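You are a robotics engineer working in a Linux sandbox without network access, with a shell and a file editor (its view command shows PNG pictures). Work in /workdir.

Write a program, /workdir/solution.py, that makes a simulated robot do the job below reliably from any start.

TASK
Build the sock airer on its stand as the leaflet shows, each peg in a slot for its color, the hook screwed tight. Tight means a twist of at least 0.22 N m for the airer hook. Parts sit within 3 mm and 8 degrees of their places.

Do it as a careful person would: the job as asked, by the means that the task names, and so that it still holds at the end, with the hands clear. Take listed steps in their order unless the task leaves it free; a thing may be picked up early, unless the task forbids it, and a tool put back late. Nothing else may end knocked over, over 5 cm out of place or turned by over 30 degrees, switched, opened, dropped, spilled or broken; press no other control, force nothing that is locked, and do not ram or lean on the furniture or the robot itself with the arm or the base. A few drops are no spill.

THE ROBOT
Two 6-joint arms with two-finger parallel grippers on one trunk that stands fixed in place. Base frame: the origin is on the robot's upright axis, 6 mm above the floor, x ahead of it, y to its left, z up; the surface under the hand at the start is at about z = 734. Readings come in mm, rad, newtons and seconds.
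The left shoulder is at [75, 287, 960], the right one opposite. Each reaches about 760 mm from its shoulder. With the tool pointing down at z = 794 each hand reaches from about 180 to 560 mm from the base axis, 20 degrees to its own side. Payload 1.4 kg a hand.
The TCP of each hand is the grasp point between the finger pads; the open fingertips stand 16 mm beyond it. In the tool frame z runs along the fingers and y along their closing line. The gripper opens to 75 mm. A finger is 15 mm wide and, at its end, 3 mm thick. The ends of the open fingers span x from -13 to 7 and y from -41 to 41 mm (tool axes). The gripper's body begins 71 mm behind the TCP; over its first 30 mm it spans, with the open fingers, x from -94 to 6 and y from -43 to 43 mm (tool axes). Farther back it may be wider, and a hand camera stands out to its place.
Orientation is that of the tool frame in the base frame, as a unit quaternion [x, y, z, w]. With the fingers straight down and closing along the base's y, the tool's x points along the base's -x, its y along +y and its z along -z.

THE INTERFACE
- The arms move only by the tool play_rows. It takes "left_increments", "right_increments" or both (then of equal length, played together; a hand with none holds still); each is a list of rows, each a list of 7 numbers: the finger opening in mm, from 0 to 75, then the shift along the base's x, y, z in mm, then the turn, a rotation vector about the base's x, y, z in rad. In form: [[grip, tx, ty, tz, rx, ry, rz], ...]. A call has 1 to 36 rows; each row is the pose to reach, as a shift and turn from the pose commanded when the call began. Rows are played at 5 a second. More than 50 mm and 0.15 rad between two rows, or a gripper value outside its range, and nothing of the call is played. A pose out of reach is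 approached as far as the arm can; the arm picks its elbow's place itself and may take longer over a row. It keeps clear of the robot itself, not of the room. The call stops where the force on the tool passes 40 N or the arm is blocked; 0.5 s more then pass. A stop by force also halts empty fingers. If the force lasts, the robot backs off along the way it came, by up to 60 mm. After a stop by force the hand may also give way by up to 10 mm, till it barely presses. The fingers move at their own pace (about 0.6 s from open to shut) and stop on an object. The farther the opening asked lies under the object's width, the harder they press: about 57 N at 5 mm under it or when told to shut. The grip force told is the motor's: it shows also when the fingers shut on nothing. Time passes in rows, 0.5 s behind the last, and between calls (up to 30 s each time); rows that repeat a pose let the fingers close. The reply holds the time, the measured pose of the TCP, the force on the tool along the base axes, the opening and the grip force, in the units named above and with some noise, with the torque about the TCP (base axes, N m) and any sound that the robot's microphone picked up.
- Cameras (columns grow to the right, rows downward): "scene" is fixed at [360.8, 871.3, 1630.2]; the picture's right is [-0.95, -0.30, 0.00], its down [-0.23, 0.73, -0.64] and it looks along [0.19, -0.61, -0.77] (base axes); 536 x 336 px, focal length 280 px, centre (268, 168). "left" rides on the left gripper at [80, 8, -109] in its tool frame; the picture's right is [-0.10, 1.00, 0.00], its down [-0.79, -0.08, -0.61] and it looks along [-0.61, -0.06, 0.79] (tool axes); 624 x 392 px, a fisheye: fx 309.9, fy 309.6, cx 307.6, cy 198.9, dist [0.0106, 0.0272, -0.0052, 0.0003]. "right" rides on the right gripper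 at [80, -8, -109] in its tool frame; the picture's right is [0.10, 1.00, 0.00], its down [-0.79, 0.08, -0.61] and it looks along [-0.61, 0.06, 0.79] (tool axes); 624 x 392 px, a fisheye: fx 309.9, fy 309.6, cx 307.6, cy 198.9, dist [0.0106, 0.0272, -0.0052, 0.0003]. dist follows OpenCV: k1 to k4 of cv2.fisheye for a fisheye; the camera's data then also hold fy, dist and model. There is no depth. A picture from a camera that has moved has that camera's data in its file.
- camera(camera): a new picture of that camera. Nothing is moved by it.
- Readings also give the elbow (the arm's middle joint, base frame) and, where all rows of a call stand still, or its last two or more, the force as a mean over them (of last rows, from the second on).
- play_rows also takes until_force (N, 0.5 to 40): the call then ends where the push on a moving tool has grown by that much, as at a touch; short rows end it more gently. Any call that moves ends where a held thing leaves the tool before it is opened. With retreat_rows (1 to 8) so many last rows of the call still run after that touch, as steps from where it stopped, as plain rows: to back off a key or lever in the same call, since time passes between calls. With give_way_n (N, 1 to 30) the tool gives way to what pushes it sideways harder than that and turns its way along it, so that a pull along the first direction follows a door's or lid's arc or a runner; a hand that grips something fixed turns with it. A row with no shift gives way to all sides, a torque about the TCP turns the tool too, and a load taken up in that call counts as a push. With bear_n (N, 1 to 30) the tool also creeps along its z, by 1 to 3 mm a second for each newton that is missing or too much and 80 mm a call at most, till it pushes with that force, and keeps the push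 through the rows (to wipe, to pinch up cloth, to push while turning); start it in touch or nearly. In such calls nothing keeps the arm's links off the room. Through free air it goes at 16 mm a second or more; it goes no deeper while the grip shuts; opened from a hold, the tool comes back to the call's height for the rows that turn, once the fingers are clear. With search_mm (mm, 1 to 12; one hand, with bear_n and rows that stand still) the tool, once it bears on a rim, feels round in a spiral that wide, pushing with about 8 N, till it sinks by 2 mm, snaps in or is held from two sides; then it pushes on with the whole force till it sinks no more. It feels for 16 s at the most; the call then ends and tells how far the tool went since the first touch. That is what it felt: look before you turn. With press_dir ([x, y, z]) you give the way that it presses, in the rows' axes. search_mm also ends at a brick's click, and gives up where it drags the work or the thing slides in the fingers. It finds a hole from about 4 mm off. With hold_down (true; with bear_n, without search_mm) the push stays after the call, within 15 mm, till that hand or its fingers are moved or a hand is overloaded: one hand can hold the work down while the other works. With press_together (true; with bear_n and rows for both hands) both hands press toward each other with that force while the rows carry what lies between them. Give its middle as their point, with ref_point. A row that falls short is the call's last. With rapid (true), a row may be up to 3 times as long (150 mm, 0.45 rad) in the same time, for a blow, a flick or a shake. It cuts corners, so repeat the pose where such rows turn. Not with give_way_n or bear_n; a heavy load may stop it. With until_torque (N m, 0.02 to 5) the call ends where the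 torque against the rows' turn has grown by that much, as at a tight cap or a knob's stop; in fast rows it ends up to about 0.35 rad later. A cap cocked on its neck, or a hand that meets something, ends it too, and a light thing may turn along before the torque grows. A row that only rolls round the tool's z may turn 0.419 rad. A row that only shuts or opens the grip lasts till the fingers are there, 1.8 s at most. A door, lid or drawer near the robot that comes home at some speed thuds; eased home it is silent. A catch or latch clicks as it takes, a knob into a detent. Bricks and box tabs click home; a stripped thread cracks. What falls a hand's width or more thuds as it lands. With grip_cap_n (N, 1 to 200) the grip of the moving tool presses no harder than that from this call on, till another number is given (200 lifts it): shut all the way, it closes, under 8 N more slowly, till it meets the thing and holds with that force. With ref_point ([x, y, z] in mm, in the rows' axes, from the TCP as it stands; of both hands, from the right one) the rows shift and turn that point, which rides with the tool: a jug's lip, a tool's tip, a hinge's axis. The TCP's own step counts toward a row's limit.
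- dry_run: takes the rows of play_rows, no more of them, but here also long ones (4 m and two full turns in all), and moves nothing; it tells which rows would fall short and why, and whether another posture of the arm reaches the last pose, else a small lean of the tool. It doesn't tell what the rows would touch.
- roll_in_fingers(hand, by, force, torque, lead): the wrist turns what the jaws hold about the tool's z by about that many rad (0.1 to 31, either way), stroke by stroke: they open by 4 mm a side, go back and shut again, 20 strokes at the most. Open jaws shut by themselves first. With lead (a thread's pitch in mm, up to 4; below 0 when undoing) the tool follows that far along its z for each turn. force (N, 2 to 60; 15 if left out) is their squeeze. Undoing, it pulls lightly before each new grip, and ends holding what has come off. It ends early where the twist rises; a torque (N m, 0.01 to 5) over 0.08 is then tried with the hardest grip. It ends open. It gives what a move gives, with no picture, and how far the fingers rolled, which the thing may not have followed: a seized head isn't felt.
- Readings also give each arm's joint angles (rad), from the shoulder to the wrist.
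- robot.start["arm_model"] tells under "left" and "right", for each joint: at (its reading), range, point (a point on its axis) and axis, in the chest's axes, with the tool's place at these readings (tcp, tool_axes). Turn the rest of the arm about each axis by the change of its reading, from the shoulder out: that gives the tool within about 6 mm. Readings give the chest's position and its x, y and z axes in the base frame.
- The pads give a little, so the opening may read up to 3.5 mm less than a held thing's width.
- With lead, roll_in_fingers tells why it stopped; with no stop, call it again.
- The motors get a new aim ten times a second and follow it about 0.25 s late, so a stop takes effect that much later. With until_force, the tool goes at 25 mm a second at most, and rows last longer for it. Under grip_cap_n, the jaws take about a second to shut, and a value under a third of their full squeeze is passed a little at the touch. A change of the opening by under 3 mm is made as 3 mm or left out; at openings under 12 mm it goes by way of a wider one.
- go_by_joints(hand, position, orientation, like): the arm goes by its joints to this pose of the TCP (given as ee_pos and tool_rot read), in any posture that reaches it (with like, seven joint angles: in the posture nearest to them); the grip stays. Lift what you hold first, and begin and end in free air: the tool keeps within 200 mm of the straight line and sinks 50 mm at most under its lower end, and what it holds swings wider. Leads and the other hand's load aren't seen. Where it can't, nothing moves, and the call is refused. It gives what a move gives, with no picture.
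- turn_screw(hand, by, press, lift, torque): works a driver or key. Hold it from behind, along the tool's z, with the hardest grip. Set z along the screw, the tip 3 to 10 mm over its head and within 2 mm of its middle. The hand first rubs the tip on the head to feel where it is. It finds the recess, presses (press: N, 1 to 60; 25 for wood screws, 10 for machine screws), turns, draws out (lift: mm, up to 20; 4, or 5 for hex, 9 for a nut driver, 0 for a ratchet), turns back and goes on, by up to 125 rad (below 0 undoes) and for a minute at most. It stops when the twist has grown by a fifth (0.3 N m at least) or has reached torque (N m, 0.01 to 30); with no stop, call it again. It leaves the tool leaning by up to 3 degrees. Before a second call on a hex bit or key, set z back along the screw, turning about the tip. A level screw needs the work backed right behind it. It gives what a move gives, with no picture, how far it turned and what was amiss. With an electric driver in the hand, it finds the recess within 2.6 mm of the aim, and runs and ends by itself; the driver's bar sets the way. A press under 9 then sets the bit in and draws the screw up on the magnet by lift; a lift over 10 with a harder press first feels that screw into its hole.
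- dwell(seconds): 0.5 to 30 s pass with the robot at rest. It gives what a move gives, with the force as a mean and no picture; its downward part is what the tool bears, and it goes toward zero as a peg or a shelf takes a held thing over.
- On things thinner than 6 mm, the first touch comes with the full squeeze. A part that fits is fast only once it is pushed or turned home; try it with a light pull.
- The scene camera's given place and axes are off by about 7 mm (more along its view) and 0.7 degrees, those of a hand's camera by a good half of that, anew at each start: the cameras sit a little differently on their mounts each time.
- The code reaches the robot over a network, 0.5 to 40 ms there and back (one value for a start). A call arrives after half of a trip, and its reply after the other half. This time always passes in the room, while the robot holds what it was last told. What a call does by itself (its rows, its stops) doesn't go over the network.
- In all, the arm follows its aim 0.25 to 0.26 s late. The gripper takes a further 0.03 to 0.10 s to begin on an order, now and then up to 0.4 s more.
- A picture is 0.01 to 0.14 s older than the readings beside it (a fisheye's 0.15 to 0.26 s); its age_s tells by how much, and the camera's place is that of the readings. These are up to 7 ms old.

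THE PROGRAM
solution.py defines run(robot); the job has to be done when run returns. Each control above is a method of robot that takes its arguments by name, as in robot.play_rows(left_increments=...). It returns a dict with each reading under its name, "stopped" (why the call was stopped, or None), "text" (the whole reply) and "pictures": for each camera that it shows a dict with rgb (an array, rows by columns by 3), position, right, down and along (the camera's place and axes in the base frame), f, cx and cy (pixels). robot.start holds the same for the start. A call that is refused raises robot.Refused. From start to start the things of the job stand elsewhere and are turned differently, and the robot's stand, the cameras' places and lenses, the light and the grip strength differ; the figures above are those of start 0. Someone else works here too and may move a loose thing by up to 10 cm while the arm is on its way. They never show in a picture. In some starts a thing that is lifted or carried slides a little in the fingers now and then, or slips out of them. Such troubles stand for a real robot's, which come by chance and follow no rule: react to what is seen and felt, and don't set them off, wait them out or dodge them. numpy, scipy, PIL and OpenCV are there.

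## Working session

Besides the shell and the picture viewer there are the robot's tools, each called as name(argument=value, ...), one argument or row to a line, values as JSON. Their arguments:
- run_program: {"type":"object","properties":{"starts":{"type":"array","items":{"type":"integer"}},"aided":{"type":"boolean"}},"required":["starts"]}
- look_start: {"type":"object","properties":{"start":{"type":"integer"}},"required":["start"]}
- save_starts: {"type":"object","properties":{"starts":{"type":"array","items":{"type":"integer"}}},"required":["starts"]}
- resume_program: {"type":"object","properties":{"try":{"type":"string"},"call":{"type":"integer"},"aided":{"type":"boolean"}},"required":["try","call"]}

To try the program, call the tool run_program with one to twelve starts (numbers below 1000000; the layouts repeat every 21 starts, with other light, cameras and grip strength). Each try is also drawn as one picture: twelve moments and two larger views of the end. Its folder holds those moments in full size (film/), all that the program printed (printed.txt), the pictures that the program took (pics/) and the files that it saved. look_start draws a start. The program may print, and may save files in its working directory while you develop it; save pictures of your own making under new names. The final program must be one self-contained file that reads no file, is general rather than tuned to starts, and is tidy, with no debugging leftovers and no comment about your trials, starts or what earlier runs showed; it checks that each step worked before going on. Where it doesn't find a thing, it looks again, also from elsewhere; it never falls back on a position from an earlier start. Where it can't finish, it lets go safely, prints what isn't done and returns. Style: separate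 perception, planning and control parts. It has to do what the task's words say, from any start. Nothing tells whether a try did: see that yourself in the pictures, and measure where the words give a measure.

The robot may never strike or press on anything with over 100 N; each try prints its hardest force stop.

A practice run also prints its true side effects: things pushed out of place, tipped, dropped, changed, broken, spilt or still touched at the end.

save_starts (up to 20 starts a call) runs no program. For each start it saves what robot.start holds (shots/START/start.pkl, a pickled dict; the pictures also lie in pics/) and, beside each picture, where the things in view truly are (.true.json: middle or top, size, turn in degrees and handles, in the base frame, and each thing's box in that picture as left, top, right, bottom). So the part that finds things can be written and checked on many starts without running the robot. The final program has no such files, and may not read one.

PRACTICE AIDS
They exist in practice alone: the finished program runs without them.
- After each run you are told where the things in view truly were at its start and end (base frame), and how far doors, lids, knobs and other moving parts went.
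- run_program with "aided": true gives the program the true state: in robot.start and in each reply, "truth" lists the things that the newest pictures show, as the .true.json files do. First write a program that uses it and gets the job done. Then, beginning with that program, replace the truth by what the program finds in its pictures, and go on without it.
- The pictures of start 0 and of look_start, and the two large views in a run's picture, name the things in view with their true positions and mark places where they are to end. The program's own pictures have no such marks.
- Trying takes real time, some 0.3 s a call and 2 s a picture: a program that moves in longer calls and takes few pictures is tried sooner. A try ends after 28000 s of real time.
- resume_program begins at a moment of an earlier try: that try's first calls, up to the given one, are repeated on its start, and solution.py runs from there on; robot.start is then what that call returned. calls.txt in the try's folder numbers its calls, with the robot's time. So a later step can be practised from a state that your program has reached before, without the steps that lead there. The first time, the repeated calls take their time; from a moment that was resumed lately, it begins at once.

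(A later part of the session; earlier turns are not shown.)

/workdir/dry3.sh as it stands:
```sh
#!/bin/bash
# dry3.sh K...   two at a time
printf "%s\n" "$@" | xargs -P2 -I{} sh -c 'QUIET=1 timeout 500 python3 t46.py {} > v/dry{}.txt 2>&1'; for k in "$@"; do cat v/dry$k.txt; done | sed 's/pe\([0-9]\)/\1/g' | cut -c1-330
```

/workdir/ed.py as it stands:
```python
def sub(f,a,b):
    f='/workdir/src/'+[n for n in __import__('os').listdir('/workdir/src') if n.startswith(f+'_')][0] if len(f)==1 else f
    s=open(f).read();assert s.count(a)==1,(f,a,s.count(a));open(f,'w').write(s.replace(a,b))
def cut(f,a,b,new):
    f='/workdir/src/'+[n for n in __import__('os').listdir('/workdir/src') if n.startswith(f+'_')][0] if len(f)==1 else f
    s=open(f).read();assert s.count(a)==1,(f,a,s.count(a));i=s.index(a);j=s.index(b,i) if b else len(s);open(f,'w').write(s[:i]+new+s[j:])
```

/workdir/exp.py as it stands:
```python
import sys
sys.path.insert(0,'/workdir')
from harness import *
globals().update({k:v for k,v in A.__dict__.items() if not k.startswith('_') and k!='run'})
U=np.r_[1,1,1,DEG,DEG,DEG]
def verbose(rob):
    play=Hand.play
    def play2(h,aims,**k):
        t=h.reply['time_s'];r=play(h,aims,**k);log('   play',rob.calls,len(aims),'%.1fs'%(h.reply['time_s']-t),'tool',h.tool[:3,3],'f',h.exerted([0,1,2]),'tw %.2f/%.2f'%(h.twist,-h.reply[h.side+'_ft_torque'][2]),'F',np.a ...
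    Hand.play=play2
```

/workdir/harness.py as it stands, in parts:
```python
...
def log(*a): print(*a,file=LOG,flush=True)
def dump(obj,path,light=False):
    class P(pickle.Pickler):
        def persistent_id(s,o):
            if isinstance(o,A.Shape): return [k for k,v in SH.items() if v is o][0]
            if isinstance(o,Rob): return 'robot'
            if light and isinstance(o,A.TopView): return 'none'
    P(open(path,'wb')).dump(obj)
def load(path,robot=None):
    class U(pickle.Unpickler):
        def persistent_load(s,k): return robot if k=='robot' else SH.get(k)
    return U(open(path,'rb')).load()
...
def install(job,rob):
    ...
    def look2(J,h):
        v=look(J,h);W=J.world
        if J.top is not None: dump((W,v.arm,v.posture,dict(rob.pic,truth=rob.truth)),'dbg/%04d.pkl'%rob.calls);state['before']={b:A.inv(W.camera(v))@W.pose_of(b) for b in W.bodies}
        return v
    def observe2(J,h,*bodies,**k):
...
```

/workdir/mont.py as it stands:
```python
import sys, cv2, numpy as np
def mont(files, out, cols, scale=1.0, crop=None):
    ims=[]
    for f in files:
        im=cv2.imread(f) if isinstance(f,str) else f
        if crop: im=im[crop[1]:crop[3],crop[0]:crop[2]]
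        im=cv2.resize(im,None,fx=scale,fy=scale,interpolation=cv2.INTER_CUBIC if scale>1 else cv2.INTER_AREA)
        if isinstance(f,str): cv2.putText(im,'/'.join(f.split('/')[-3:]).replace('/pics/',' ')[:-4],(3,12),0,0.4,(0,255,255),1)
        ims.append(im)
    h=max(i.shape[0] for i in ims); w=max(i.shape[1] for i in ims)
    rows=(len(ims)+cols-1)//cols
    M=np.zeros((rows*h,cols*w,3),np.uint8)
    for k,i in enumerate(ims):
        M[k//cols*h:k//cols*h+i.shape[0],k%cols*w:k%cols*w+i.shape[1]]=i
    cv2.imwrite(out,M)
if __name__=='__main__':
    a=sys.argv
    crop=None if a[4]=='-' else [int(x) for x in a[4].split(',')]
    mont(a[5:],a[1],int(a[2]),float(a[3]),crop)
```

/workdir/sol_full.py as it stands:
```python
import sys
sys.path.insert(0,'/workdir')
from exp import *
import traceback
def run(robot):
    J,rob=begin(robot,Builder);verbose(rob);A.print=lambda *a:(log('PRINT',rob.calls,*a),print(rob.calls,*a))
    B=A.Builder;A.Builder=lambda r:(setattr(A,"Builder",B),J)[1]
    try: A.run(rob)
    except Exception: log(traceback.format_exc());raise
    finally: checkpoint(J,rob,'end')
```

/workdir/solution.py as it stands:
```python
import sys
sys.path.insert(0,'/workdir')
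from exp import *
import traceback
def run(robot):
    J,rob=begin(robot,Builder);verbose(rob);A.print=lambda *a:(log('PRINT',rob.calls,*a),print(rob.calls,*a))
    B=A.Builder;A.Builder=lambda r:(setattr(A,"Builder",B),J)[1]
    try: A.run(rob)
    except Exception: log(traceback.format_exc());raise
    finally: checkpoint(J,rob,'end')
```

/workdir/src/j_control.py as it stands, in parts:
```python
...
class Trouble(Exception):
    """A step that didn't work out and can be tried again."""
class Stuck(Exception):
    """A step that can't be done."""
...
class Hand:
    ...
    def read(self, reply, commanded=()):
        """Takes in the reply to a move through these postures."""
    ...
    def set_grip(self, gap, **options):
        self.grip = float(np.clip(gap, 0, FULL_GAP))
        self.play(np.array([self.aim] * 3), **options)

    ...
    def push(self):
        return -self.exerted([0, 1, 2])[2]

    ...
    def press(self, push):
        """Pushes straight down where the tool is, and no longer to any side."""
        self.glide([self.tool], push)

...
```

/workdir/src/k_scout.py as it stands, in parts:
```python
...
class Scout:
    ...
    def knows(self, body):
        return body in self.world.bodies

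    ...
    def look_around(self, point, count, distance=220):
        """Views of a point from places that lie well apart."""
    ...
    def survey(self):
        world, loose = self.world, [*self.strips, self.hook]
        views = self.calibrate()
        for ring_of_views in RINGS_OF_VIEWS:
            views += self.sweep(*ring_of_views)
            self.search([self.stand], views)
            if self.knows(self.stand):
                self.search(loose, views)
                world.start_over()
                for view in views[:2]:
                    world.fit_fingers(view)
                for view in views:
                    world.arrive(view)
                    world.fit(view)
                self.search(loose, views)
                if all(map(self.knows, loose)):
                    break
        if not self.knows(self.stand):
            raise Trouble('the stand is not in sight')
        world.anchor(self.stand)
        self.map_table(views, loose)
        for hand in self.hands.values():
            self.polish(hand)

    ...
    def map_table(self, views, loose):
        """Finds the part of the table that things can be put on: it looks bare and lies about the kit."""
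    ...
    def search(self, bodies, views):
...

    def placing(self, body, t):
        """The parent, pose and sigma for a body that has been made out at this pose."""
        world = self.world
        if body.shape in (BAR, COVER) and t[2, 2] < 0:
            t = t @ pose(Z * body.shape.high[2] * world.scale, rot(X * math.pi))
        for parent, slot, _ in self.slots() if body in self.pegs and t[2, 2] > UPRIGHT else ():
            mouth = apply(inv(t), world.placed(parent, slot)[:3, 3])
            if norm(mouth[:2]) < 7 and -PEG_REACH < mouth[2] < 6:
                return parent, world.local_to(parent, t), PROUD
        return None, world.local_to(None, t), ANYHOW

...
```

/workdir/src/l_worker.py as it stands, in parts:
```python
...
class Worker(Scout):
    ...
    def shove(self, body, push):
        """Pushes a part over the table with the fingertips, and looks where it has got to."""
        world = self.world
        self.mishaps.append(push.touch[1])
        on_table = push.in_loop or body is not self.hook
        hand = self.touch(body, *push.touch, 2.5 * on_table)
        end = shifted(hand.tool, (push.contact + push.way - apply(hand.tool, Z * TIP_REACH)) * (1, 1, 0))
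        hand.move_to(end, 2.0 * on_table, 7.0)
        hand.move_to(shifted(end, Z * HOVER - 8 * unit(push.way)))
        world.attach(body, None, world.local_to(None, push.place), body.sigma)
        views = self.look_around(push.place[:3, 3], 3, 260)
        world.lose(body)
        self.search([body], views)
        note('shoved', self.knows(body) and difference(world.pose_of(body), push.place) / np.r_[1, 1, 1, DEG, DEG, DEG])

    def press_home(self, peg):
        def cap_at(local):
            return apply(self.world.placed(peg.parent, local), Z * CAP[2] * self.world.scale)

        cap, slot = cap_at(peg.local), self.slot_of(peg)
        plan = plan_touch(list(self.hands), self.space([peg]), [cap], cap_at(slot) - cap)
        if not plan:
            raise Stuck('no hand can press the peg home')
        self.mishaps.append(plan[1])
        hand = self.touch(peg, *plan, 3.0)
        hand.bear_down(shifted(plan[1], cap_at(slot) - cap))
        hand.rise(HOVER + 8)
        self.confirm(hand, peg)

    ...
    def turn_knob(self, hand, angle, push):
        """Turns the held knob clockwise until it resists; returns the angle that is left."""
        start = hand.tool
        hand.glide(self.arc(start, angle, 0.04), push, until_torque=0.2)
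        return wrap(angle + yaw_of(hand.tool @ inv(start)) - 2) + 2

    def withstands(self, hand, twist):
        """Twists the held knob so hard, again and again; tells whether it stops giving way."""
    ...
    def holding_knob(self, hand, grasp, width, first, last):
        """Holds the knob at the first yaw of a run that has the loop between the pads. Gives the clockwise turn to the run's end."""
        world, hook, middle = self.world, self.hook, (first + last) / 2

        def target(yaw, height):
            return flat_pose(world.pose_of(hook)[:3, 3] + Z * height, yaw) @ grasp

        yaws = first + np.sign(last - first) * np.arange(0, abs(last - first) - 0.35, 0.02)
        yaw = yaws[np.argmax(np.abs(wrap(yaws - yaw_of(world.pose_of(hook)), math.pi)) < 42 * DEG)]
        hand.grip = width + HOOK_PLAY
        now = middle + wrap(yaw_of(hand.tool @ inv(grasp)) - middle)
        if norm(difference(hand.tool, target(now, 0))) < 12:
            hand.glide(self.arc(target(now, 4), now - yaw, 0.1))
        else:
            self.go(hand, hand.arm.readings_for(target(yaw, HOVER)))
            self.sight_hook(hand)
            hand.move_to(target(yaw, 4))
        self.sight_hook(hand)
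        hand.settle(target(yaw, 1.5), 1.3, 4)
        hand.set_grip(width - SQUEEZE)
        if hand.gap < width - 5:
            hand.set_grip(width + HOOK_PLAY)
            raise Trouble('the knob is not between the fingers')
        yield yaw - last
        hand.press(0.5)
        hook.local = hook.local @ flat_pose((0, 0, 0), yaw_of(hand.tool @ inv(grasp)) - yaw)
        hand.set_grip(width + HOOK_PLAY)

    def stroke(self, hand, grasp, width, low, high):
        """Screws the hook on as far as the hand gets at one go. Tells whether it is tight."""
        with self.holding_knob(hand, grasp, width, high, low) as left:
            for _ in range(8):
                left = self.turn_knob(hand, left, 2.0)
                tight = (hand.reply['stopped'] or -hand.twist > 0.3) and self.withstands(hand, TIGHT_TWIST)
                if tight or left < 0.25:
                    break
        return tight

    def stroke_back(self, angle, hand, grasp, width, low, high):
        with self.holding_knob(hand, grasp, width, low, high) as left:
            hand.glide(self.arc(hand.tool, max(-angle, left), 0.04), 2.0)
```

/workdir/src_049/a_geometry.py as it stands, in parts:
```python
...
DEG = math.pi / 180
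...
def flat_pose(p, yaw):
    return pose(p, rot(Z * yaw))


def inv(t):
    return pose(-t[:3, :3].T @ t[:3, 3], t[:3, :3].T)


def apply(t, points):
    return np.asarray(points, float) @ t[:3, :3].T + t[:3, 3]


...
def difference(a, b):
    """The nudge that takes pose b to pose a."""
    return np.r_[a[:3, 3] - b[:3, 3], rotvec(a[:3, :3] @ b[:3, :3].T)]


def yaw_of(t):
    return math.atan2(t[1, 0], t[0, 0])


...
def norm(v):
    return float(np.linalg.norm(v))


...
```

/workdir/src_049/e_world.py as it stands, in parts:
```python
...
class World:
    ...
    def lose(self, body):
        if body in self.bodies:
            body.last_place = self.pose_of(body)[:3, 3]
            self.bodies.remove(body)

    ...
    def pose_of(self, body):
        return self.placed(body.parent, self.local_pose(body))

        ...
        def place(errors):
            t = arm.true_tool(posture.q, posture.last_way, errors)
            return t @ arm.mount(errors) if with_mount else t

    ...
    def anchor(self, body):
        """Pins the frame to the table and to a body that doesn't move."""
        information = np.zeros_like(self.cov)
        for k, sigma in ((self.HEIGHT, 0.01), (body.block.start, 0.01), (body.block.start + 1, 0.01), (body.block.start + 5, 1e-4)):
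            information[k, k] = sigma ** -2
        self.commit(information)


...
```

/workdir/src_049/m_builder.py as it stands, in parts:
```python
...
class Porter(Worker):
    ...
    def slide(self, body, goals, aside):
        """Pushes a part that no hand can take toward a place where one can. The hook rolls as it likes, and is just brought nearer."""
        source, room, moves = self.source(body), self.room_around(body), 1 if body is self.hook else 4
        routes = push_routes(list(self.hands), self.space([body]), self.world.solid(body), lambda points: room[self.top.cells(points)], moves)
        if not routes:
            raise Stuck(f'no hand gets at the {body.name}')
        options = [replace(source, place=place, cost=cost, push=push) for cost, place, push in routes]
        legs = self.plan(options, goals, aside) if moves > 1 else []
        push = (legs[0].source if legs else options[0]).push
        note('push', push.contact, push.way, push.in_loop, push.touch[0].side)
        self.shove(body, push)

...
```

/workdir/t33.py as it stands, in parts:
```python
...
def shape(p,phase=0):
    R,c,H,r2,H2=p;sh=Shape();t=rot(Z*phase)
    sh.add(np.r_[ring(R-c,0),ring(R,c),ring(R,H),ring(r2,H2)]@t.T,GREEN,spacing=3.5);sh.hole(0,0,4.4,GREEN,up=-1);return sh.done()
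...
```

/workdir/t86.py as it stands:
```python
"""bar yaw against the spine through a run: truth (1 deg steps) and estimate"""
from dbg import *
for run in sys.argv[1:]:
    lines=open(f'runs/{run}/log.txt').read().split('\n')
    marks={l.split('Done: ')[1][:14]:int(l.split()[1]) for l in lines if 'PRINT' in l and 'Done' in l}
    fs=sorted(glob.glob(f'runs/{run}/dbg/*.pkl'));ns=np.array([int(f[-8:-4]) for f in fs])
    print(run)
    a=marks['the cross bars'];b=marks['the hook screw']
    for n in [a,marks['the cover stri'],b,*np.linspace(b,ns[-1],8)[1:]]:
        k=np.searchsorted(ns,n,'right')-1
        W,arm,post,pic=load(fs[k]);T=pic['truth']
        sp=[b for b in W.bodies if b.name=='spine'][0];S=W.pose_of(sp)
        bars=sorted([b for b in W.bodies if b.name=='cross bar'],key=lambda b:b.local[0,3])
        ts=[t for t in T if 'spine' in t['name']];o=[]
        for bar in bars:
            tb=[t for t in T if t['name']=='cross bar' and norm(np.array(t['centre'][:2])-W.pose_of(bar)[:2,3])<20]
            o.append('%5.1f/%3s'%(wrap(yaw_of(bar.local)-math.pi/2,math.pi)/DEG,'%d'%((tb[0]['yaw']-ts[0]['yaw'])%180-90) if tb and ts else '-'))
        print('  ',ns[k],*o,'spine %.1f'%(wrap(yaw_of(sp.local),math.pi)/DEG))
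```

```bash
cd /workdir && cat > e1.py <<'EOF'
from ed import *
sub('k', """        world.anchor(self.stand)
        self.map_table(views, loose)""", """        world.anchor(self.stand)
        if self.knows(self.hook):
            self.look_again(self.hook)
        self.map_table(views, loose)""")
sub('k', """    def placing(self, body, t):""", '''    def look_again(self, body):
        """Makes a part on the table out anew, from near by. Tells whether it lies as was thought."""
        thought = self.world.pose_of(body)
        views = self.look_around(thought[:3, 3], 3, 260)
        self.world.lose(body)
        self.search([body], views)
        note('again', self.knows(body) and difference(self.world.pose_of(body), thought) / np.r_[1, 1, 1, DEG, DEG, DEG])
        return self.knows(body) and norm(apply(self.world.pose_of(body) - thought, Z * body.shape.high[2])) < 8

    def placing(self, body, t):''')
cut('l', "        views = self.look_around(push.place[:3, 3], 3, 260)", "    def press_home", "        self.look_again(body)\n\n")
sub('m', """        if not routes:
            raise Stuck(f'no hand gets at the {body.name}')
        options""", """        if not routes:
            if self.look_again(body):
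                raise Stuck(f'no hand gets at the {body.name}')
            return
        options""")
cut('l', """        if hand.gap < width - 5:
            hand.set_grip(width + HOOK_PLAY)""", "    def stroke_back", '''        try:
            if hand.gap < width - 5:
                raise Trouble('the knob is not between the fingers')
            yield yaw - last
            hand.press(0.5)
        finally:
            hook.local = hook.local @ flat_pose((0, 0, 0), yaw_of(hand.tool @ inv(grasp)) - yaw)
            hand.set_grip(width + HOOK_PLAY)

    def stroke(self, hand, grasp, width, low, high):
        """Screws the hook on as far as the hand gets at one go. Tells whether it is tight."""
        with self.holding_knob(hand, grasp, width, high, low) as left:
            for _ in range(8):
                left = self.turn_knob(hand, left, 2.0)
                if left < 0.22:
                    break
                if (hand.reply['stopped'] or -hand.twist > 0.3) and self.withstands(hand, TIGHT_TWIST):
                    return True
        return False

''')
s=open('harness.py').read()
s=s.replace("""        if J.top is not None: dump((W,v.arm,v.posture,dict(rob.pic,truth=rob.truth)),'dbg/%04d.pkl'%rob.calls);state['before']=""","""        if J.top is not None: dump((W,v.arm,v.posture,dict(rob.pic,truth=rob.truth)),'dbg/%04d.pkl'%rob.calls)
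        state['before']=""")
open('harness.py','w').write(s)
EOF
python3 e1.py && grep -n "def apply" -A4 src/a_geometry.py && grep -n "def lose" -A14 src/e_world.py && df -h /workdir | tail -1 && du -sh runs
```

```text
67:def apply(t, points):
68-    return np.asarray(points, float) @ t[:3, :3].T + t[:3, 3]
69-
70-
71-def shifted(t, d):
85:    def lose(self, body):
86-        if body in self.bodies:
87-            body.last_place = self.pose_of(body)[:3, 3]
88-            self.bodies.remove(body)
89-
90-    def local_pose(self, body):
91-        d = self.x[body.block]
92-        return body.local @ pose(d[:3], rot(d[3:]))
93-
94-    def sized(self, t):
95-        return pose(t[:3, 3] * self.scale, t[:3, :3])
96-
97-    def tool(self, arm):
98-        posture = self.postures[arm]
99-        return arm.true_tool(posture.q, posture.last_way)
/dev/vda        252G   24G   58G  29% /
22G	runs
```

```bash
cd /workdir && cp sol_full.py solution.py && rm -rf src_050 && cp -r src src_050 && timeout 280 ./dry3.sh 0 2>&1 | tail -5 | cut -c1-200
```

```text
0 29s lho13_ rco24_ | lsp16_ rsp48 | lcr32 lcr32 lcr40 | rco48 | lho44T135 screw l36/138 | l39^3.1Pl42 l48 r16R l36 l63 r17R l28 r36 | l52^2.8Pl52 l56^3.1Pr58 l52^2.8Pl46 l36 r68x r27 | r48 l51x | | G
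```

run_program(
  starts=[58,82,84,97,98,100],
  aided=true,
)

```text
start 58: the program ran to its end; ended at 3060 s after 1638 calls; force stops 0; side effects: none; picture: runs/050_start58/film.png
truly, at the start (base frame, mm): airer spine middle [576.0, 228.0, 768.0], turned 175.0 degrees; cross bar middle [632.0, 325.0, 751.0], turned -6.0 degrees; cross bar middle [596.0, 403.0, 751.0], turned -2.0 degrees; cross bar middle [624.0, 557.0, 751.0], turned -17.0 degrees; cover strip middle [643.0, -210.0, 751.0], turned -99.0 degrees; red hanging peg middle [455.0, -236.0, 787.0], turned -95.0 degrees; yellow hanging peg middle [412.0, -180.0, 787.0], turned -95.0 degrees; yellow hanging peg middle [402.0, -283.0, 787.0], turned -95.0 degrees; yellow hanging peg middle [445.0, -339.0, 787.0], turned -95.0 degrees; yellow hanging peg middle [498.0, -292.0, 787.0], turned -95.0 degrees; yellow hanging peg middle [541.0, -348.0, 787.0], turned -95.0 degrees; blue hanging peg middle [407.0, -231.0, 787.0], turned -95.0 degrees; blue hanging peg middle [397.0, -335.0, 787.0], turned -95.0 degrees; blue hanging peg middle [459.0, -184.0, 787.0], turned -95.0 degrees; blue hanging peg middle [450.0, -287.0, 787.0], turned -95.0 degrees; blue hanging peg middle [493.0, -344.0, 787.0], turned -95.0 degrees
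truly, at the end (base frame, mm): airer spine middle [586.0, 53.0, 840.0], turned 84.0 degrees; cross bar middle [586.0, 53.0, 837.0], turned -6.0 degrees; cross bar middle [577.0, -43.0, 837.0], turned -5.0 degrees; cross bar middle [596.0, 149.0, 837.0], turned -5.0 degrees; cover strip middle [586.0, 54.0, 848.0], turned -96.0 degrees; red hanging peg middle [571.0, -88.0, 810.0], turned -94.0 degrees; red hanging peg middle [601.0, 195.0, 810.0], turned -96.0 degrees; yellow hanging peg middle [654.0, 144.0, 821.0], turned -6.0 degrees; yellow hanging peg middle [634.0, -47.0, 821.0], turned 176.0 degrees; yellow hanging peg middle [518.0, -38.0, 821.0], turned 175.0 degrees; yellow hanging peg middle [539.0, 154.0, 821.0], turned -5.0 degrees; yellow hanging peg middle [529.0, 59.0, 821.0], turned 175.0 degrees; yellow hanging peg middle [644.0, 48.0, 821.0], turned 173.0 degrees; blue hanging peg middle [696.0, 43.0, 821.0], turned -5.0 degrees; blue hanging peg middle [707.0, 139.0, 821.0], turned -6.0 degrees; blue hanging peg middle [477.0, 64.0, 821.0], turned 178.0 degrees
70 Done: looking round
424 Done: clearing the site
496 Done: the spine on the stand
587 Done: the cross bars
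621 Done: the cover strip
634 Trying again: the hook is not between the fingers
855 Done: the hook screwed tight
855 Leaving a slot for later: no hand gets the peg to its place
1184 Done: the yellow pegs
1490 Done: the blue pegs
1602 Done: the red pegs
1617 Done: every peg seen in its slot
1637 Done: the cross bars set square

start 82: the program ran to its end; ended at 2009 s after 1190 calls; force stops 0; side effects: none; picture: runs/050_start82/film.png
truly, at the start (base frame, mm): airer spine middle [526.0, 247.0, 767.0], turned -8.0 degrees; cross bar middle [509.0, 332.0, 749.0], turned 5.0 degrees; cross bar middle [565.0, 166.0, 749.0], turned 178.0 degrees; cross bar middle [509.0, 486.0, 749.0], turned -18.0 degrees; cover strip middle [655.0, -293.0, 748.0], turned 169.0 degrees; red hanging peg middle [491.0, -335.0, 787.0], turned -93.0 degrees; red hanging peg middle [392.0, -275.0, 787.0], turned -93.0 degrees; yellow hanging peg middle [343.0, -217.0, 787.0], turned -93.0 degrees; yellow hanging peg middle [338.0, -328.0, 787.0], turned -93.0 degrees; yellow hanging peg middle [386.0, -386.0, 787.0], turned -93.0 degrees; yellow hanging peg middle [445.0, -222.0, 787.0], turned -93.0 degrees; yellow hanging peg middle [440.0, -333.0, 787.0], turned -93.0 degrees; yellow hanging peg middle [489.0, -391.0, 787.0], turned -93.0 degrees; blue hanging peg middle [340.0, -273.0, 787.0], turned -93.0 degrees; blue hanging peg middle [335.0, -383.0, 787.0], turned -93.0 degrees; blue hanging peg middle [394.0, -220.0, 787.0], turned -93.0 degrees
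truly, at the end (base frame, mm): airer spine middle [511.0, 17.0, 844.0], turned -93.0 degrees; cross bar middle [511.0, 17.0, 840.0], turned -3.0 degrees; cross bar middle [518.0, 119.0, 840.0], turned 177.0 degrees; cross bar middle [506.0, -86.0, 840.0], turned -3.0 degrees; cover strip middle [511.0, 17.0, 852.0], turned -93.0 degrees; red hanging peg middle [502.0, -134.0, 811.0], turned -92.0 degrees; yellow hanging peg middle [580.0, 117.0, 823.0], turned -3.0 degrees; yellow hanging peg middle [567.0, -90.0, 823.0], turned -3.0 degrees; yellow hanging peg middle [456.0, 121.0, 823.0], turned -2.0 degrees; yellow hanging peg middle [572.0, 14.0, 823.0], turned -3.0 degrees; yellow hanging peg middle [444.0, -82.0, 823.0], turned 177.0 degrees; yellow hanging peg middle [449.0, 20.0, 823.0], turned -2.0 degrees; blue hanging peg middle [629.0, 10.0, 823.0], turned -2.0 degrees; blue hanging peg middle [635.0, 114.0, 823.0], turned -3.0 degrees; blue hanging peg middle [400.0, 126.0, 823.0], turned 179.0 degrees; blue hanging peg middle [388.0, -79.0, 823.0], turned 177.0 degrees
66 Done: looking round
121 Done: clearing the site
149 Done: the spine on the stand
250 Done: the cross bars
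288 Done: the cover strip
474 Done: the hook screwed tight
709 Done: the yellow pegs
1009 Done: the blue pegs
1115 Done: the red pegs
1128 Done: every peg seen in its slot
1189 Done: the cross bars set square

start 84: the program ran to its end; ended at 2375 s after 1370 calls; force stops 0; side effects: none; picture: runs/050_start84/film.png
truly, at the start (base frame, mm): airer spine middle [574.0, 265.0, 758.0], turned -25.0 degrees; cross bar middle [584.0, 619.0, 740.0], turned -18.0 degrees; cross bar middle [648.0, 400.0, 740.0], turned 9.0 degrees; cross bar middle [592.0, 511.0, 740.0], turned 5.0 degrees; cover strip middle [648.0, 19.0, 739.0], turned -120.0 degrees; red hanging peg middle [446.0, -175.0, 777.0], turned -96.0 degrees; yellow hanging peg middle [402.0, -117.0, 777.0], turned -96.0 degrees; yellow hanging peg middle [391.0, -224.0, 777.0], turned -96.0 degrees; yellow hanging peg middle [435.0, -282.0, 777.0], turned -96.0 degrees; yellow hanging peg middle [490.0, -234.0, 777.0], turned -96.0 degrees; yellow hanging peg middle [534.0, -292.0, 777.0], turned -96.0 degrees; blue hanging peg middle [396.0, -170.0, 777.0], turned -96.0 degrees; blue hanging peg middle [385.0, -277.0, 777.0], turned -96.0 degrees; blue hanging peg middle [451.0, -122.0, 777.0], turned -96.0 degrees; blue hanging peg middle [440.0, -229.0, 777.0], turned -96.0 degrees; blue hanging peg middle [495.0, -181.0, 777.0], turned -96.0 degrees
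truly, at the end (base frame, mm): airer spine middle [581.0, 111.0, 832.0], turned -96.0 degrees; cross bar middle [592.0, 210.0, 829.0], turned -7.0 degrees; cross bar middle [569.0, 12.0, 829.0], turned -6.0 degrees; cross bar middle [580.0, 111.0, 829.0], turned -8.0 degrees; cover strip middle [580.0, 111.0, 840.0], turned -96.0 degrees; red hanging peg middle [564.0, -35.0, 800.0], turned -95.0 degrees; red hanging peg middle [598.0, 257.0, 801.0], turned -97.0 degrees; yellow hanging peg middle [651.0, 203.0, 812.0], turned -7.0 degrees; yellow hanging peg middle [639.0, 103.0, 812.0], turned -9.0 degrees; yellow hanging peg middle [510.0, 18.0, 812.0], turned 175.0 degrees; yellow hanging peg middle [521.0, 119.0, 812.0], turned -5.0 degrees; yellow hanging peg middle [628.0, 6.0, 812.0], turned 174.0 degrees; yellow hanging peg middle [532.0, 217.0, 812.0], turned -8.0 degrees; blue hanging peg middle [693.0, 95.0, 812.0], turned -8.0 degrees; blue hanging peg middle [682.0, 0.0, 812.0], turned -6.0 degrees; blue hanging peg middle [467.0, 126.0, 812.0], turned -8.0 degrees
70 Done: looking round
82 Trying again: the fingers did not get round the hook
159 Done: clearing the site
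211 Done: the spine on the stand
304 Done: the cross bars
336 Done: the cover strip
553 Done: the hook screwed tight
846 Done: the yellow pegs
964 Trying again: the peg slipped out of the fingers
1170 Done: the blue pegs
1244 Done: the red pegs
1259 Done: every peg seen in its slot
1369 Done: the cross bars set square

start 97: the program ran to its end; ended at 2262 s after 1346 calls; force stops 0; side effects: none; picture: runs/050_start97/film.png
truly, at the start (base frame, mm): airer spine middle [567.0, 216.0, 753.0], turned 14.0 degrees; cross bar middle [539.0, 317.0, 736.0], turned -8.0 degrees; cross bar middle [568.0, 385.0, 736.0], turned -2.0 degrees; cross bar middle [514.0, 457.0, 736.0], turned -170.0 degrees; cover strip middle [429.0, 39.0, 735.0], turned 65.0 degrees; red hanging peg middle [547.0, -322.0, 771.0], turned -92.0 degrees; red hanging peg middle [454.0, -267.0, 771.0], turned -92.0 degrees; yellow hanging peg middle [409.0, -214.0, 771.0], turned -92.0 degrees; yellow hanging peg middle [404.0, -316.0, 771.0], turned -92.0 degrees; yellow hanging peg middle [450.0, -369.0, 771.0], turned -92.0 degrees; yellow hanging peg middle [503.0, -218.0, 771.0], turned -92.0 degrees; yellow hanging peg middle [499.0, -320.0, 771.0], turned -92.0 degrees; yellow hanging peg middle [544.0, -373.0, 771.0], turned -92.0 degrees; blue hanging peg middle [407.0, -265.0, 771.0], turned -92.0 degrees; blue hanging peg middle [402.0, -367.0, 771.0], turned -92.0 degrees; blue hanging peg middle [456.0, -216.0, 771.0], turned -92.0 degrees
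truly, at the end (base frame, mm): airer spine middle [570.0, 27.0, 824.0], turned 88.0 degrees; cross bar middle [570.0, 27.0, 821.0], turned -3.0 degrees; cross bar middle [573.0, 122.0, 821.0], turned -3.0 degrees; cross bar middle [567.0, -67.0, 821.0], turned 178.0 degrees; cover strip middle [570.0, 27.0, 831.0], turned 88.0 degrees; red hanging peg middle [575.0, 168.0, 794.0], turned -91.0 degrees; red hanging peg middle [565.0, -112.0, 794.0], turned -92.0 degrees; yellow hanging peg middle [624.0, -70.0, 805.0], turned 178.0 degrees; yellow hanging peg middle [630.0, 120.0, 805.0], turned -2.0 degrees; yellow hanging peg middle [515.0, 125.0, 805.0], turned -2.0 degrees; yellow hanging peg middle [513.0, 30.0, 805.0], turned 177.0 degrees; yellow hanging peg middle [627.0, 25.0, 805.0], turned -4.0 degrees; yellow hanging peg middle [510.0, -65.0, 805.0], turned -2.0 degrees; blue hanging peg middle [679.0, 21.0, 805.0], turned -3.0 degrees; blue hanging peg middle [681.0, 118.0, 805.0], turned -2.0 degrees; blue hanging peg middle [458.0, -63.0, 805.0], turned 178.0 degrees
67 Done: looking round
114 Done: clearing the site
141 Done: the spine on the stand
239 Done: the cross bars
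273 Done: the cover strip
507 Done: the hook screwed tight
824 Done: the yellow pegs
1116 Done: the blue pegs
1224 Done: the red pegs
1239 Done: every peg seen in its slot
1345 Done: the cross bars set square

start 98: the program ran to its end; ended at 3046 s after 1711 calls; force stops 0; side effects: none; picture: runs/050_start98/film.png
truly, at the start (base frame, mm): airer spine middle [572.0, 232.0, 768.0], turned -165.0 degrees; cross bar middle [573.0, 351.0, 750.0], turned -8.0 degrees; cross bar middle [554.0, 486.0, 750.0], turned -1.0 degrees; cross bar middle [660.0, 583.0, 750.0], turned 170.0 degrees; cover strip middle [522.0, -463.0, 749.0], turned -11.0 degrees; red hanging peg middle [569.0, -269.0, 788.0], turned -90.0 degrees; red hanging peg middle [466.0, -213.0, 788.0], turned -90.0 degrees; yellow hanging peg middle [415.0, -157.0, 788.0], turned -90.0 degrees; yellow hanging peg middle [415.0, -268.0, 788.0], turned -90.0 degrees; yellow hanging peg middle [466.0, -324.0, 788.0], turned -90.0 degrees; yellow hanging peg middle [518.0, -158.0, 788.0], turned -90.0 degrees; yellow hanging peg middle [517.0, -268.0, 788.0], turned -90.0 degrees; yellow hanging peg middle [568.0, -324.0, 788.0], turned -90.0 degrees; blue hanging peg middle [415.0, -213.0, 788.0], turned -90.0 degrees; blue hanging peg middle [415.0, -324.0, 788.0], turned -90.0 degrees; blue hanging peg middle [466.0, -158.0, 788.0], turned -90.0 degrees
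truly, at the end (base frame, mm): airer spine middle [573.0, 84.0, 845.0], turned -90.0 degrees; cross bar middle [572.0, -19.0, 841.0], turned 0.0 degrees; cross bar middle [573.0, 84.0, 841.0], turned 0.0 degrees; cross bar middle [574.0, 186.0, 841.0], turned 179.0 degrees; cover strip middle [573.0, 84.0, 852.0], turned 90.0 degrees; red hanging peg middle [572.0, -68.0, 812.0], turned -91.0 degrees; red hanging peg middle [573.0, 236.0, 812.0], turned 91.0 degrees; yellow hanging peg middle [636.0, 186.0, 824.0], turned -1.0 degrees; yellow hanging peg middle [634.0, -18.0, 826.0], turned -179.0 degrees; yellow hanging peg middle [512.0, 187.0, 824.0], turned -1.0 degrees; yellow hanging peg middle [512.0, 84.0, 824.0], turned -180.0 degrees; yellow hanging peg middle [511.0, -18.0, 824.0], turned -179.0 degrees; yellow hanging peg middle [634.0, 83.0, 823.0], turned 0.0 degrees; blue hanging peg middle [691.0, 84.0, 823.0], turned 0.0 degrees; blue hanging peg middle [691.0, 185.0, 824.0], turned 0.0 degrees; blue hanging peg middle [455.0, 85.0, 824.0], turned -178.0 degrees
67 Done: looking round
209 Trying again: the hook slipped out of the fingers
273 Done: clearing the site
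309 Done: the spine on the stand
452 Done: the cross bars
508 Done: the cover strip
771 Done: the hook screwed tight
771 Leaving a slot for later: no hand gets the peg to its place
1105 Done: the yellow pegs
1450 Trying again: the fingers did not get round the peg
1532 Done: the blue pegs
1643 Done: the red pegs
1658 Done: every peg seen in its slot
1710 Done: the cross bars set square

start 100: the program ran to its end; ended at 2835 s after 1565 calls; force stops 0; side effects: none; picture: runs/050_start100/film.png
truly, at the start (base frame, mm): airer spine middle [576.0, 228.0, 768.0], turned 175.0 degrees; cross bar middle [632.0, 325.0, 751.0], turned -6.0 degrees; cross bar middle [596.0, 403.0, 751.0], turned -2.0 degrees; cross bar middle [624.0, 557.0, 751.0], turned -17.0 degrees; cover strip middle [643.0, -210.0, 751.0], turned -99.0 degrees; red hanging peg middle [546.0, -296.0, 787.0], turned -95.0 degrees; red hanging peg middle [455.0, -236.0, 787.0], turned -95.0 degrees; yellow hanging peg middle [412.0, -180.0, 787.0], turned -95.0 degrees; yellow hanging peg middle [402.0, -283.0, 787.0], turned -95.0 degrees; yellow hanging peg middle [445.0, -339.0, 787.0], turned -95.0 degrees; yellow hanging peg middle [507.0, -188.0, 787.0], turned -95.0 degrees; yellow hanging peg middle [498.0, -292.0, 787.0], turned -95.0 degrees; yellow hanging peg middle [541.0, -348.0, 787.0], turned -95.0 degrees; blue hanging peg middle [407.0, -231.0, 787.0], turned -95.0 degrees; blue hanging peg middle [397.0, -335.0, 787.0], turned -95.0 degrees; blue hanging peg middle [459.0, -184.0, 787.0], turned -95.0 degrees
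truly, at the end (base frame, mm): airer spine middle [586.0, 52.0, 840.0], turned -95.0 degrees; cross bar middle [586.0, 52.0, 837.0], turned -5.0 degrees; cross bar middle [594.0, 148.0, 837.0], turned -5.0 degrees; cross bar middle [577.0, -44.0, 837.0], turned -5.0 degrees; cover strip middle [585.0, 52.0, 848.0], turned -95.0 degrees; red hanging peg middle [598.0, 194.0, 810.0], turned 86.0 degrees; red hanging peg middle [574.0, -89.0, 809.0], turned -95.0 degrees; yellow hanging peg middle [652.0, 143.0, 821.0], turned 175.0 degrees; yellow hanging peg middle [643.0, 47.0, 821.0], turned -5.0 degrees; yellow hanging peg middle [635.0, -49.0, 821.0], turned 174.0 degrees; yellow hanging peg middle [529.0, 57.0, 821.0], turned 175.0 degrees; yellow hanging peg middle [536.0, 153.0, 821.0], turned -5.0 degrees; yellow hanging peg middle [519.0, -38.0, 821.0], turned -6.0 degrees; blue hanging peg middle [696.0, 43.0, 821.0], turned -5.0 degrees; blue hanging peg middle [704.0, 139.0, 821.0], turned -5.0 degrees; blue hanging peg middle [476.0, 62.0, 821.0], turned 175.0 degrees
65 Done: looking round
118 Trying again: the hook did not stay where it was put
266 Done: clearing the site
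332 Done: the spine on the stand
427 Done: the cross bars
455 Done: the cover strip
691 Done: the hook screwed tight
856 Trying again: the peg slipped out of the fingers
1040 Done: the yellow pegs
1389 Done: the blue pegs
1491 Done: the red pegs
1505 Done: every peg seen in its slot
1564 Done: the cross bars set square
```

```bash
cd /workdir && python3 t71.py 050_start58 050_start82 050_start84 050_start97 050_start98 050_start100 2>&1 | cut -c1-260; python3 t86.py 050_start58 050_start82 050_start84 050_start97 050_start98 050_start100 2>&1 | cut -c1-200 | tail -30; grep -h "^bore" runs/050*/log.txt | tr '\n' ';'; grep -h "^again" runs/050*/log.txt | sed 's/  */ /g' | tr '\n' ';'
```

```text
488 [('start58', 983, np.float64(35.0), 2), ('start58', 1130, np.float64(31.0), 4), ('start58', 1220, np.float64(39.0), 4), ('start58', 1268, np.float64(36.0), 3), ('start58', 1340, np.float64(42.0), 2), ('start82', 735, np.float64(44.0), 1), ('start82', 836, 
   507  -0.8/ -1  -0.4/ -1  -0.4/ -1 spine -0.4
   623  -1.7/ -2  -1.2/ -2  -1.1/ -1 spine -0.2
   726  -2.4/ -3  -1.3/ -1  -1.4/ -1 spine 0.0
   852  -2.5/ -3  -1.2/ -2  -2.1/ -2 spine -0.1
   985  -2.1/ -2  -1.0/ -2  -1.9/ -2 spine -0.3
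   1094  -1.8/ -2  -1.6/ -2  -2.5/ -2 spine 0.2
   1224  -1.8/ -1  -1.6/ -1  -2.7/ -2 spine 0.7
   1345  -1.8/  0  -1.2/ -1  -1.0/ -1 spine 0.6
050_start98
   1710   0.6/  0  -0.2/  0  -1.4/ -1 spine -0.5
   508  -0.8/ -1  -1.3/ -1   0.1/  0 spine -0.1
   771  -1.4/ -1  -1.4/ -1  -1.4/ -1 spine -0.3
   905  -1.7/ -2  -1.8/ -2  -1.0/ -1 spine 0.0
   1024  -0.4/  0  -1.7/ -1  -0.7/  0 spine 0.6
   1170   0.2/  0  -0.1/  0  -0.6/ -1 spine -0.0
   1304  -0.2/  0  -0.5/  0  -1.2/ -1 spine 0.1
   1426   0.9/  1  -0.3/  0  -1.1/ -1 spine 0.2
   1575   0.8/  1  -0.8/  0  -1.4/ -1 spine 0.5
   1710   0.6/  0  -0.2/  0  -1.4/ -1 spine -0.5
050_start100
   1564  -1.9/  0  -0.4/  0  -0.5/  0 spine 0.5
   455   0.6/  1  -0.1/  0  -1.0/ -1 spine 0.6
   691   0.2/  0  -0.2/  0  -1.2/ -1 spine 0.1
   806  -0.5/ -1  -0.4/ -1  -1.7/ -2 spine -0.1
   938  -0.9/ -1  -0.6/ -1  -2.5/ -3 spine 0.1
   1060  -0.7/ -1  -0.5/ -1  -2.5/ -3 spine 0.1
   1189  -1.1/ -1  -0.4/ -1  -2.6/ -3 spine 0.0
   1310  -1.4/ -1  -0.5/ -1  -2.2/ -2 spine 0.0
   1439  -1.1/ -2  -0.3/  0  -1.5/ -2 spine 0.4
   1564  -1.9/  0  -0.4/  0  -0.5/  0 spine 0.5
bore 9.5 N to -5.4;bore 9.5 N to -4.8;bore 9.5 N to -5.4;bore 8.5 N to -13.0;bore 8.5 N to -9.7;bore 8.5 N to -8.7;bore 8.5 N to -6.0;bore 9.5 N to -3.4;bore 8.5 N to -8.9;bore 8.5 N to -10.8;bore 8.5 N to -9.1;bore 8.5 N to -9.2;bore 8.5 N to -7.8;bore 10.5 N to -3.7;bore 9.5 N to -4.6;bore 8.5 N to -7.0;bore 8.5 N to -10.8;bore 5.5 N to -20.1;bore 9.5 N to -5.7;bore 9.5 N to -4.2;bore 8.5 N to -8.0;bore 8.5 N to -9.5;bore 8.5 N to -9.0;bore 8.5 N to -6.6;bore 8.5 N to -9.2;bore 8.5 N to -9.2;bore 7.5 N to -23.3;again [ 0.2 1.1 -0.3 164.7 65.1 24. ];again [ 2.5 -14. 0.9 -5.1 -4.7 -10.5];again [-5.7 0.9 -0. -0. -0.1 4.4];again [ 6.4 2.8 0.1 -0. -0. 2.5];again [0.6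 4.4 0. 0. 0. 0.4];again [-4.9 7.4 -0. 0. 0. 13.3];again [-0.4 -6.9 0. -0. -0.1 0.9];again [-7.7 12.3 -0. 0. 0. 15.6];again [-6.3 8. -0. 0. 0. 3.9];again [ 0.8 -0.7 -0.1 1.3 2.8 -12.1];again [ -2.5 4.9 1.5 109.2 135.6 18.8];again [ 1.5 0.2 -0.9 -111. -121.4 -22.8];again [ 9.8 1.5 -0.1 -2.5 -9.8 -40.8];again [ 5.2 12.2 1.4 0.8 -4.2 -14.2];again [ 9. 8.8 -1.2 -43.3 -170.6 -31.5];again [ -1.6 10.1 -0.1 63.4 160. 22. ];again [ 4.9 -0.1 0.6 45.2 -172. -24.8];again [-6.7 0.7 -0. -0. -0.2 5.3];again [ 5.2 4.9 0. -0. 0. 1.8];again [ 2.3 7.2 0. 0. -0. 0.8];again [-9.6 8.7 -0. 0. 0.1 15.2];again [ -4.6 -11.4 0.1 -0. -0.1 0.1];again [-5.2 5.5 -0.1 -0. -0. -2.1];again [ 4.4 73. 0.9 10.4 125.9 12.1];again [ 0.1 0. 0.1 -5.6 -3.2 -0.4];again [ -0.2 -0. 0.3 169. -27.6 -30.2];again [-0.4 -0.4 0.7 -1.9 -5. 2.5];again [ 0.8 0. -0.3 -2.1 49.6 -8.6];again [ 28.3 -0.2 0.2 -7.8 -32.4 53.6];again [28.4 6.4 -1. -0.8 -3.2 51.9];again [37.8 4. 1.7 -1.1 -1.5 50.1];again [32.1 10.7 -1.3 -0.1 -4.4 39.7];again [ 20.4 -26.8 0.1 -0.8 0.5 -8.7];again [ 32. -16.8 0.1 47.6 -16.6 -6. ];
```

```bash
cd /workdir && cat t71.py; cat t86.py; cat t97.py
```

```text
"""dataset of frame pegs with true pride"""
from dbg import *
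out=[]
for run in sys.argv[1:]:
    lines=open(f'runs/{run}/log.txt').read().split('\n');on=False;ns=[];last=None
    for l in lines:
        if 'hook screwed tight' in l and 'Done' in l: on=True
        if l.startswith('  look'): last=int(l.split()[1])
        if on and l.startswith('seat'): ns.append((last,'confirm'))
    looks=[int(l.split()[1]) for l in lines if l.startswith('  look')]
    if any('Done: every' in l for l in lines): ns+=[(n,'final') for n in looks[-6:]]
    for n,kind in ns:
        if run=='043_start9' and n>550: break
        W,arm,post,pic=load(f'runs/{run}/dbg/{n:04d}.pkl');T=pic['truth'];T=T.get('things',[]) if isinstance(T,dict) else T
        if not T: continue
        tool=W.tool(arm)
        for bi,b in enumerate(W.bodies):
            if b.name=='cross bar': slots=[(s*x,BAR_HEIGHT,c) for s in(-1,1) for x,c in((INNER_SLOT,YELLOW),(OUTER_SLOT,BLUE))]
            elif b.name=='spine': slots=[(s*END_SLOT,SPINE_HEIGHT,RED) for s in(-1,1)]
            else: continue
            for x,z,c in slots:
                p=W.placed(b,pose((x,0,z)))[:3,3]
                if kind=='confirm' and norm(apply(tool,Z*12)[:2]-p[:2])>22: continue
                t=[t for t in T if 'hanging peg' in t['name'] and norm(np.array(t['centre'][:2])-p[:2])<20]
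                sp=[t for t in T if 'spine' in t['name']]
                if not t: continue
                out.append(dict(run=run,n=n,kind=kind,bi=bi,slot=(x,0,z),colour=c,z=t[0]['centre'][2],tilt=t[0].get('tilt'),scale=W.scale))
for run in sys.argv[1:]:
    R=[o for o in out if o['run']==run]
    for red in (0,1):
        zs=[o['z'] for o in R if (o['colour']==RED)==red]
        for o in R:
            if (o['colour']==RED)==red: o['pride']=o['z']-np.mean([z for z in zs if z<min(zs)+1.5])
pickle.dump(out,open('prides.pkl','wb'))
print(len(out),[(o['run'][4:],o['n'],round(o['pride'],1),o['tilt']) for o in out if o['pride']>1.4])
"""bar yaw against the spine through a run: truth (1 deg steps) and estimate"""
from dbg import *
for run in sys.argv[1:]:
    lines=open(f'runs/{run}/log.txt').read().split('\n')
    marks={l.split('Done: ')[1][:14]:int(l.split()[1]) for l in lines if 'PRINT' in l and 'Done' in l}
    fs=sorted(glob.glob(f'runs/{run}/dbg/*.pkl'));ns=np.array([int(f[-8:-4]) for f in fs])
    print(run)
    a=marks['the cross bars'];b=marks['the hook screw']
    for n in [a,marks['the cover stri'],b,*np.linspace(b,ns[-1],8)[1:]]:
        k=np.searchsorted(ns,n,'right')-1
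        W,arm,post,pic=load(fs[k]);T=pic['truth']
        sp=[b for b in W.bodies if b.name=='spine'][0];S=W.pose_of(sp)
        bars=sorted([b for b in W.bodies if b.name=='cross bar'],key=lambda b:b.local[0,3])
        ts=[t for t in T if 'spine' in t['name']];o=[]
        for bar in bars:
            tb=[t for t in T if t['name']=='cross bar' and norm(np.array(t['centre'][:2])-W.pose_of(bar)[:2,3])<20]
            o.append('%5.1f/%3s'%(wrap(yaw_of(bar.local)-math.pi/2,math.pi)/DEG,'%d'%((tb[0]['yaw']-ts[0]['yaw'])%180-90) if tb and ts else '-'))
        print('  ',ns[k],*o,'spine %.1f'%(wrap(yaw_of(sp.local),math.pi)/DEG))
"""fingertip presses: height and force"""
import glob,re,sys,numpy as np
for f in sorted(sum([glob.glob(f'runs/{r}_start*/log.txt') for r in sys.argv[1:]],[])):
    L=open(f).read().split('\n');on=False;seq=[];seat=''
    for l in L:
        if 'Done: the hook' in l: on=True
        if not on: continue
        m=re.match(r'\s*play (\d+) (\d+) \S+ tool \[([^\]]*)\] f \[([^\]]*)\].*gap (\S+)',l)
        if m and float(m.group(5))<1:
            t,F=(np.array(m.group(k).split(),float) for k in (3,4))
            if -F[2]>2.5 or seq: seq.append((int(m.group(1)),int(m.group(2)),t,F))
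        if l.startswith('seat') or 'PRINT' in l:
            if seq:
                t0=seq[0][2];print(f[5:-8],seq[0][0],seat[5:].split()[:6] and re.sub(' +',' ',seat[5:26]),' '.join('%s%.0f/%.0fN(%.0f)'%('R' if n>15 else '',(t0-t)[2],-F[2],np.hypot(*F[:2])) for _,n,t,F in seq[:-2]),'->',re.sub(' +',' ',l[:26]))
            seq=[];seat=l
```

```bash
cd /workdir && cat > chk.py <<'EOF'
"""end state of aided runs from the truth of the last looks"""
from dbg import *
for run in sum([sorted(os.path.basename(d) for d in glob.glob('runs/'+r+'*')) for r in sys.argv[1:]],[]):
    lines=open(f'runs/{run}/log.txt').read().split('\n')
    marks={l.split('Done: ')[1][:12]:int(l.split()[1]) for l in lines if 'PRINT' in l and 'Done' in l}
    if 'the red pegs' not in marks: print(run,'not finished');continue
    things=[]
    for f in sorted(glob.glob(f'runs/{run}/dbg/*.pkl')):
        if int(f[-8:-4])<=marks['the red pegs']: continue
        W,arm,post,pic=load(f)
        for t in pic['truth']:
            things=[o for o in things if not(o['name']==t['name'] and ('centre' not in t or norm(np.array(o['centre'])-t['centre'])<20))]+[t]
    s=W.scale;bars=[t for t in things if t['name']=='cross bar'];sp=[t for t in things if 'spine' in t['name']][0];o=[]
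    for c in ('yellow','blue','red'):
        P=[t for t in things if t['name'].startswith(c+' hang')]
        z0=sp['centre'][2]-32*s if c=='red' else bars[0]['centre'][2]-16.7*s
        o.append('%s %d: '%(c[0],len(P))+' '.join('%.0f/%s/%d'%(t['centre'][2]-z0,t.get('tilt',0),(t['yaw']-sp['yaw']+45)%90-45) for t in P))
    print(run[4:],' | '.join(o),'| bars',[(t['yaw']-sp['yaw'])%180-90 for t in bars],[(t['name'],t.get('centre')) for t in things if 'hook' in t['name']])
EOF
python3 chk.py 050; python3 t97.py 050 | cut -c1-200 | awk '{n=split($0,a," "); print}' | grep -E " (1[89]|2[0-9])/" | head
```

```text
start100 y 6: 0/1/0 0/0/0 0/1/-1 0/1/0 0/0/0 0/3/-1 | b 3: 0/0/0 0/1/0 0/1/0 | r 2: 1/1/1 -0/1/0 | bars [0.0, 0.0, 0.0] []
start58 y 6: -0/0/0 -0/1/2 -0/3/1 -0/0/1 -0/1/1 -0/2/-1 | b 3: -0/0/1 -0/0/0 -0/1/4 | r 2: 1/2/2 1/2/0 | bars [0.0, 1.0, 1.0] []
start82 y 6: 0/2/0 0/2/0 0/3/1 0/1/0 0/1/0 0/1/1 | b 3: 0/0/1 0/0/0 0/2/2 | r 2: -0/3/1 -0/2/0 | bars [0.0, 0.0, 0.0] []
start84 y 6: -0/0/-1 -0/0/-3 -0/0/1 -0/1/1 -0/0/0 -0/1/-2 | b 3: -0/0/-2 -0/2/0 -0/1/-2 | r 2: -0/1/1 1/2/-1 | bars [-1.0, 0.0, -2.0] []
start97 y 6: -0/0/-2 -0/1/0 -0/0/0 -0/3/0 -0/2/-1 -0/2/0 | b 5: -0/4/-1 -0/0/0 -0/1/0 -0/1/0 -0/0/0 | r 2: 0/2/1 0/2/0 | bars [-1.0, -1.0, 0.0] []
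start98 y 6: 0/1/-1 2/2/1 0/2/-1 0/2/0 0/2/1 -1/0/0 | b 4: -1/0/-1 0/0/0 0/0/2 0/3/0 | r 2: -0/1/-1 -0/1/1 | bars [0.0, 0.0, -1.0] []
050_start100 738 [ 1.8 -0. 26.4 0/3N(2) 9/3N(0) 15/4N(2) 21/4N(2) 25/4N(2) 26/5N(2) 27/6N(2) 29/6N(1) 28/8N(2) 29/8N(1) 29/9N(2) -> seat [ -1.4 -0.4 -25.7 
050_start100 830 [ 0.8 0. 35.8 - 0/5N(1) 4/5N(1) 6/5N(0) 11/5N(0) 15/5N(1) 18/5N(2) 26/5N(1) 27/8N(1) 28/8N(0) 29/8N(1) -> seat [ -0.5 0.1 -37.4 
050_start100 980 [ -2.4 0.2 38.7 - 0/3N(1) 3/4N(0) 4/5N(1) 8/6N(1) 13/6N(1) 18/6N(1) 22/6N(2) 26/6N(1) 28/7N(2) 32/7N(1) 37/6N(1) 38/8N(1) 39/9N(2) 40/10N(1) 41/11N(1) -> seat [ 3. 0.5 -39.4 
050_start100 1113 [ 9.2 -1.9 41.9 0/3N(0) 15/3N(2) 21/3N(1) 22/4N(1) 23/4N(1) 24/6N(0) 25/7N(1) 27/7N(1) -> seat [-10. 6.3 -40. -
050_start100 1199 [ 0.9 0.9 41.5 - 0/3N(0) 11/4N(2) 22/3N(2) 27/3N(0) 28/4N(1) 30/4N(0) 29/6N(0) 30/7N(1) 32/8N(1) -> seat [ -1. -1.1 -39.8 
050_start100 1249 [ 0.7 -0.9 39.4 0.3  0/4N(1) 6/4N(1) 13/4N(2) 20/4N(1) 26/4N(1) 28/5N(2) 35/5N(2) 38/6N(2) 40/6N(1) 41/7N(0) 41/8N(0) -> seat [ -1.2 0.8 -41.5 -
050_start58 995 [ -2.6 0. 37.1 0/4N(1) 7/3N(0) 12/4N(1) 18/3N(0) 20/6N(1) 20/6N(1) 21/8N(1) 21/9N(1) 21/10N(1) -> seat [ 2.5 1.3 -36.6 -
050_start58 1146 [ -6.3 -0.8 29.3 -1 0/3N(0) 0/3N(0) 0/3N(0) 0/3N(0) 3/4N(1) 5/4N(1) 8/5N(1) 9/5N(1) 19/5N(1) 30/5N(1) 33/6N(1) 33/6N(1) 34/8N(0) 34/9N(0) -> seat [ 3.3 -1.3 -30.1 
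050_start58 1231 [ 0.3 0.3 40.7  0/3N(0) 8/3N(0) 21/3N(1) 26/4N(1) 28/4N(2) 28/6N(2) 28/6N(1) 29/7N(1) 30/9N(2) -> seat [ -2.8 -0.7 -39.2 -
050_start58 1351 [ 0.5 0.5 41.9 - 0/3N(1) 4/5N(0) 8/5N(1) 10/5N(1) 19/5N(1) 27/5N(0) 37/5N(0) 44/6N(1) 42/5N(1) 46/6N(2) 45/6N(1) 45/7N(2) -> seat [ -1. -0.7 -44.6 
```

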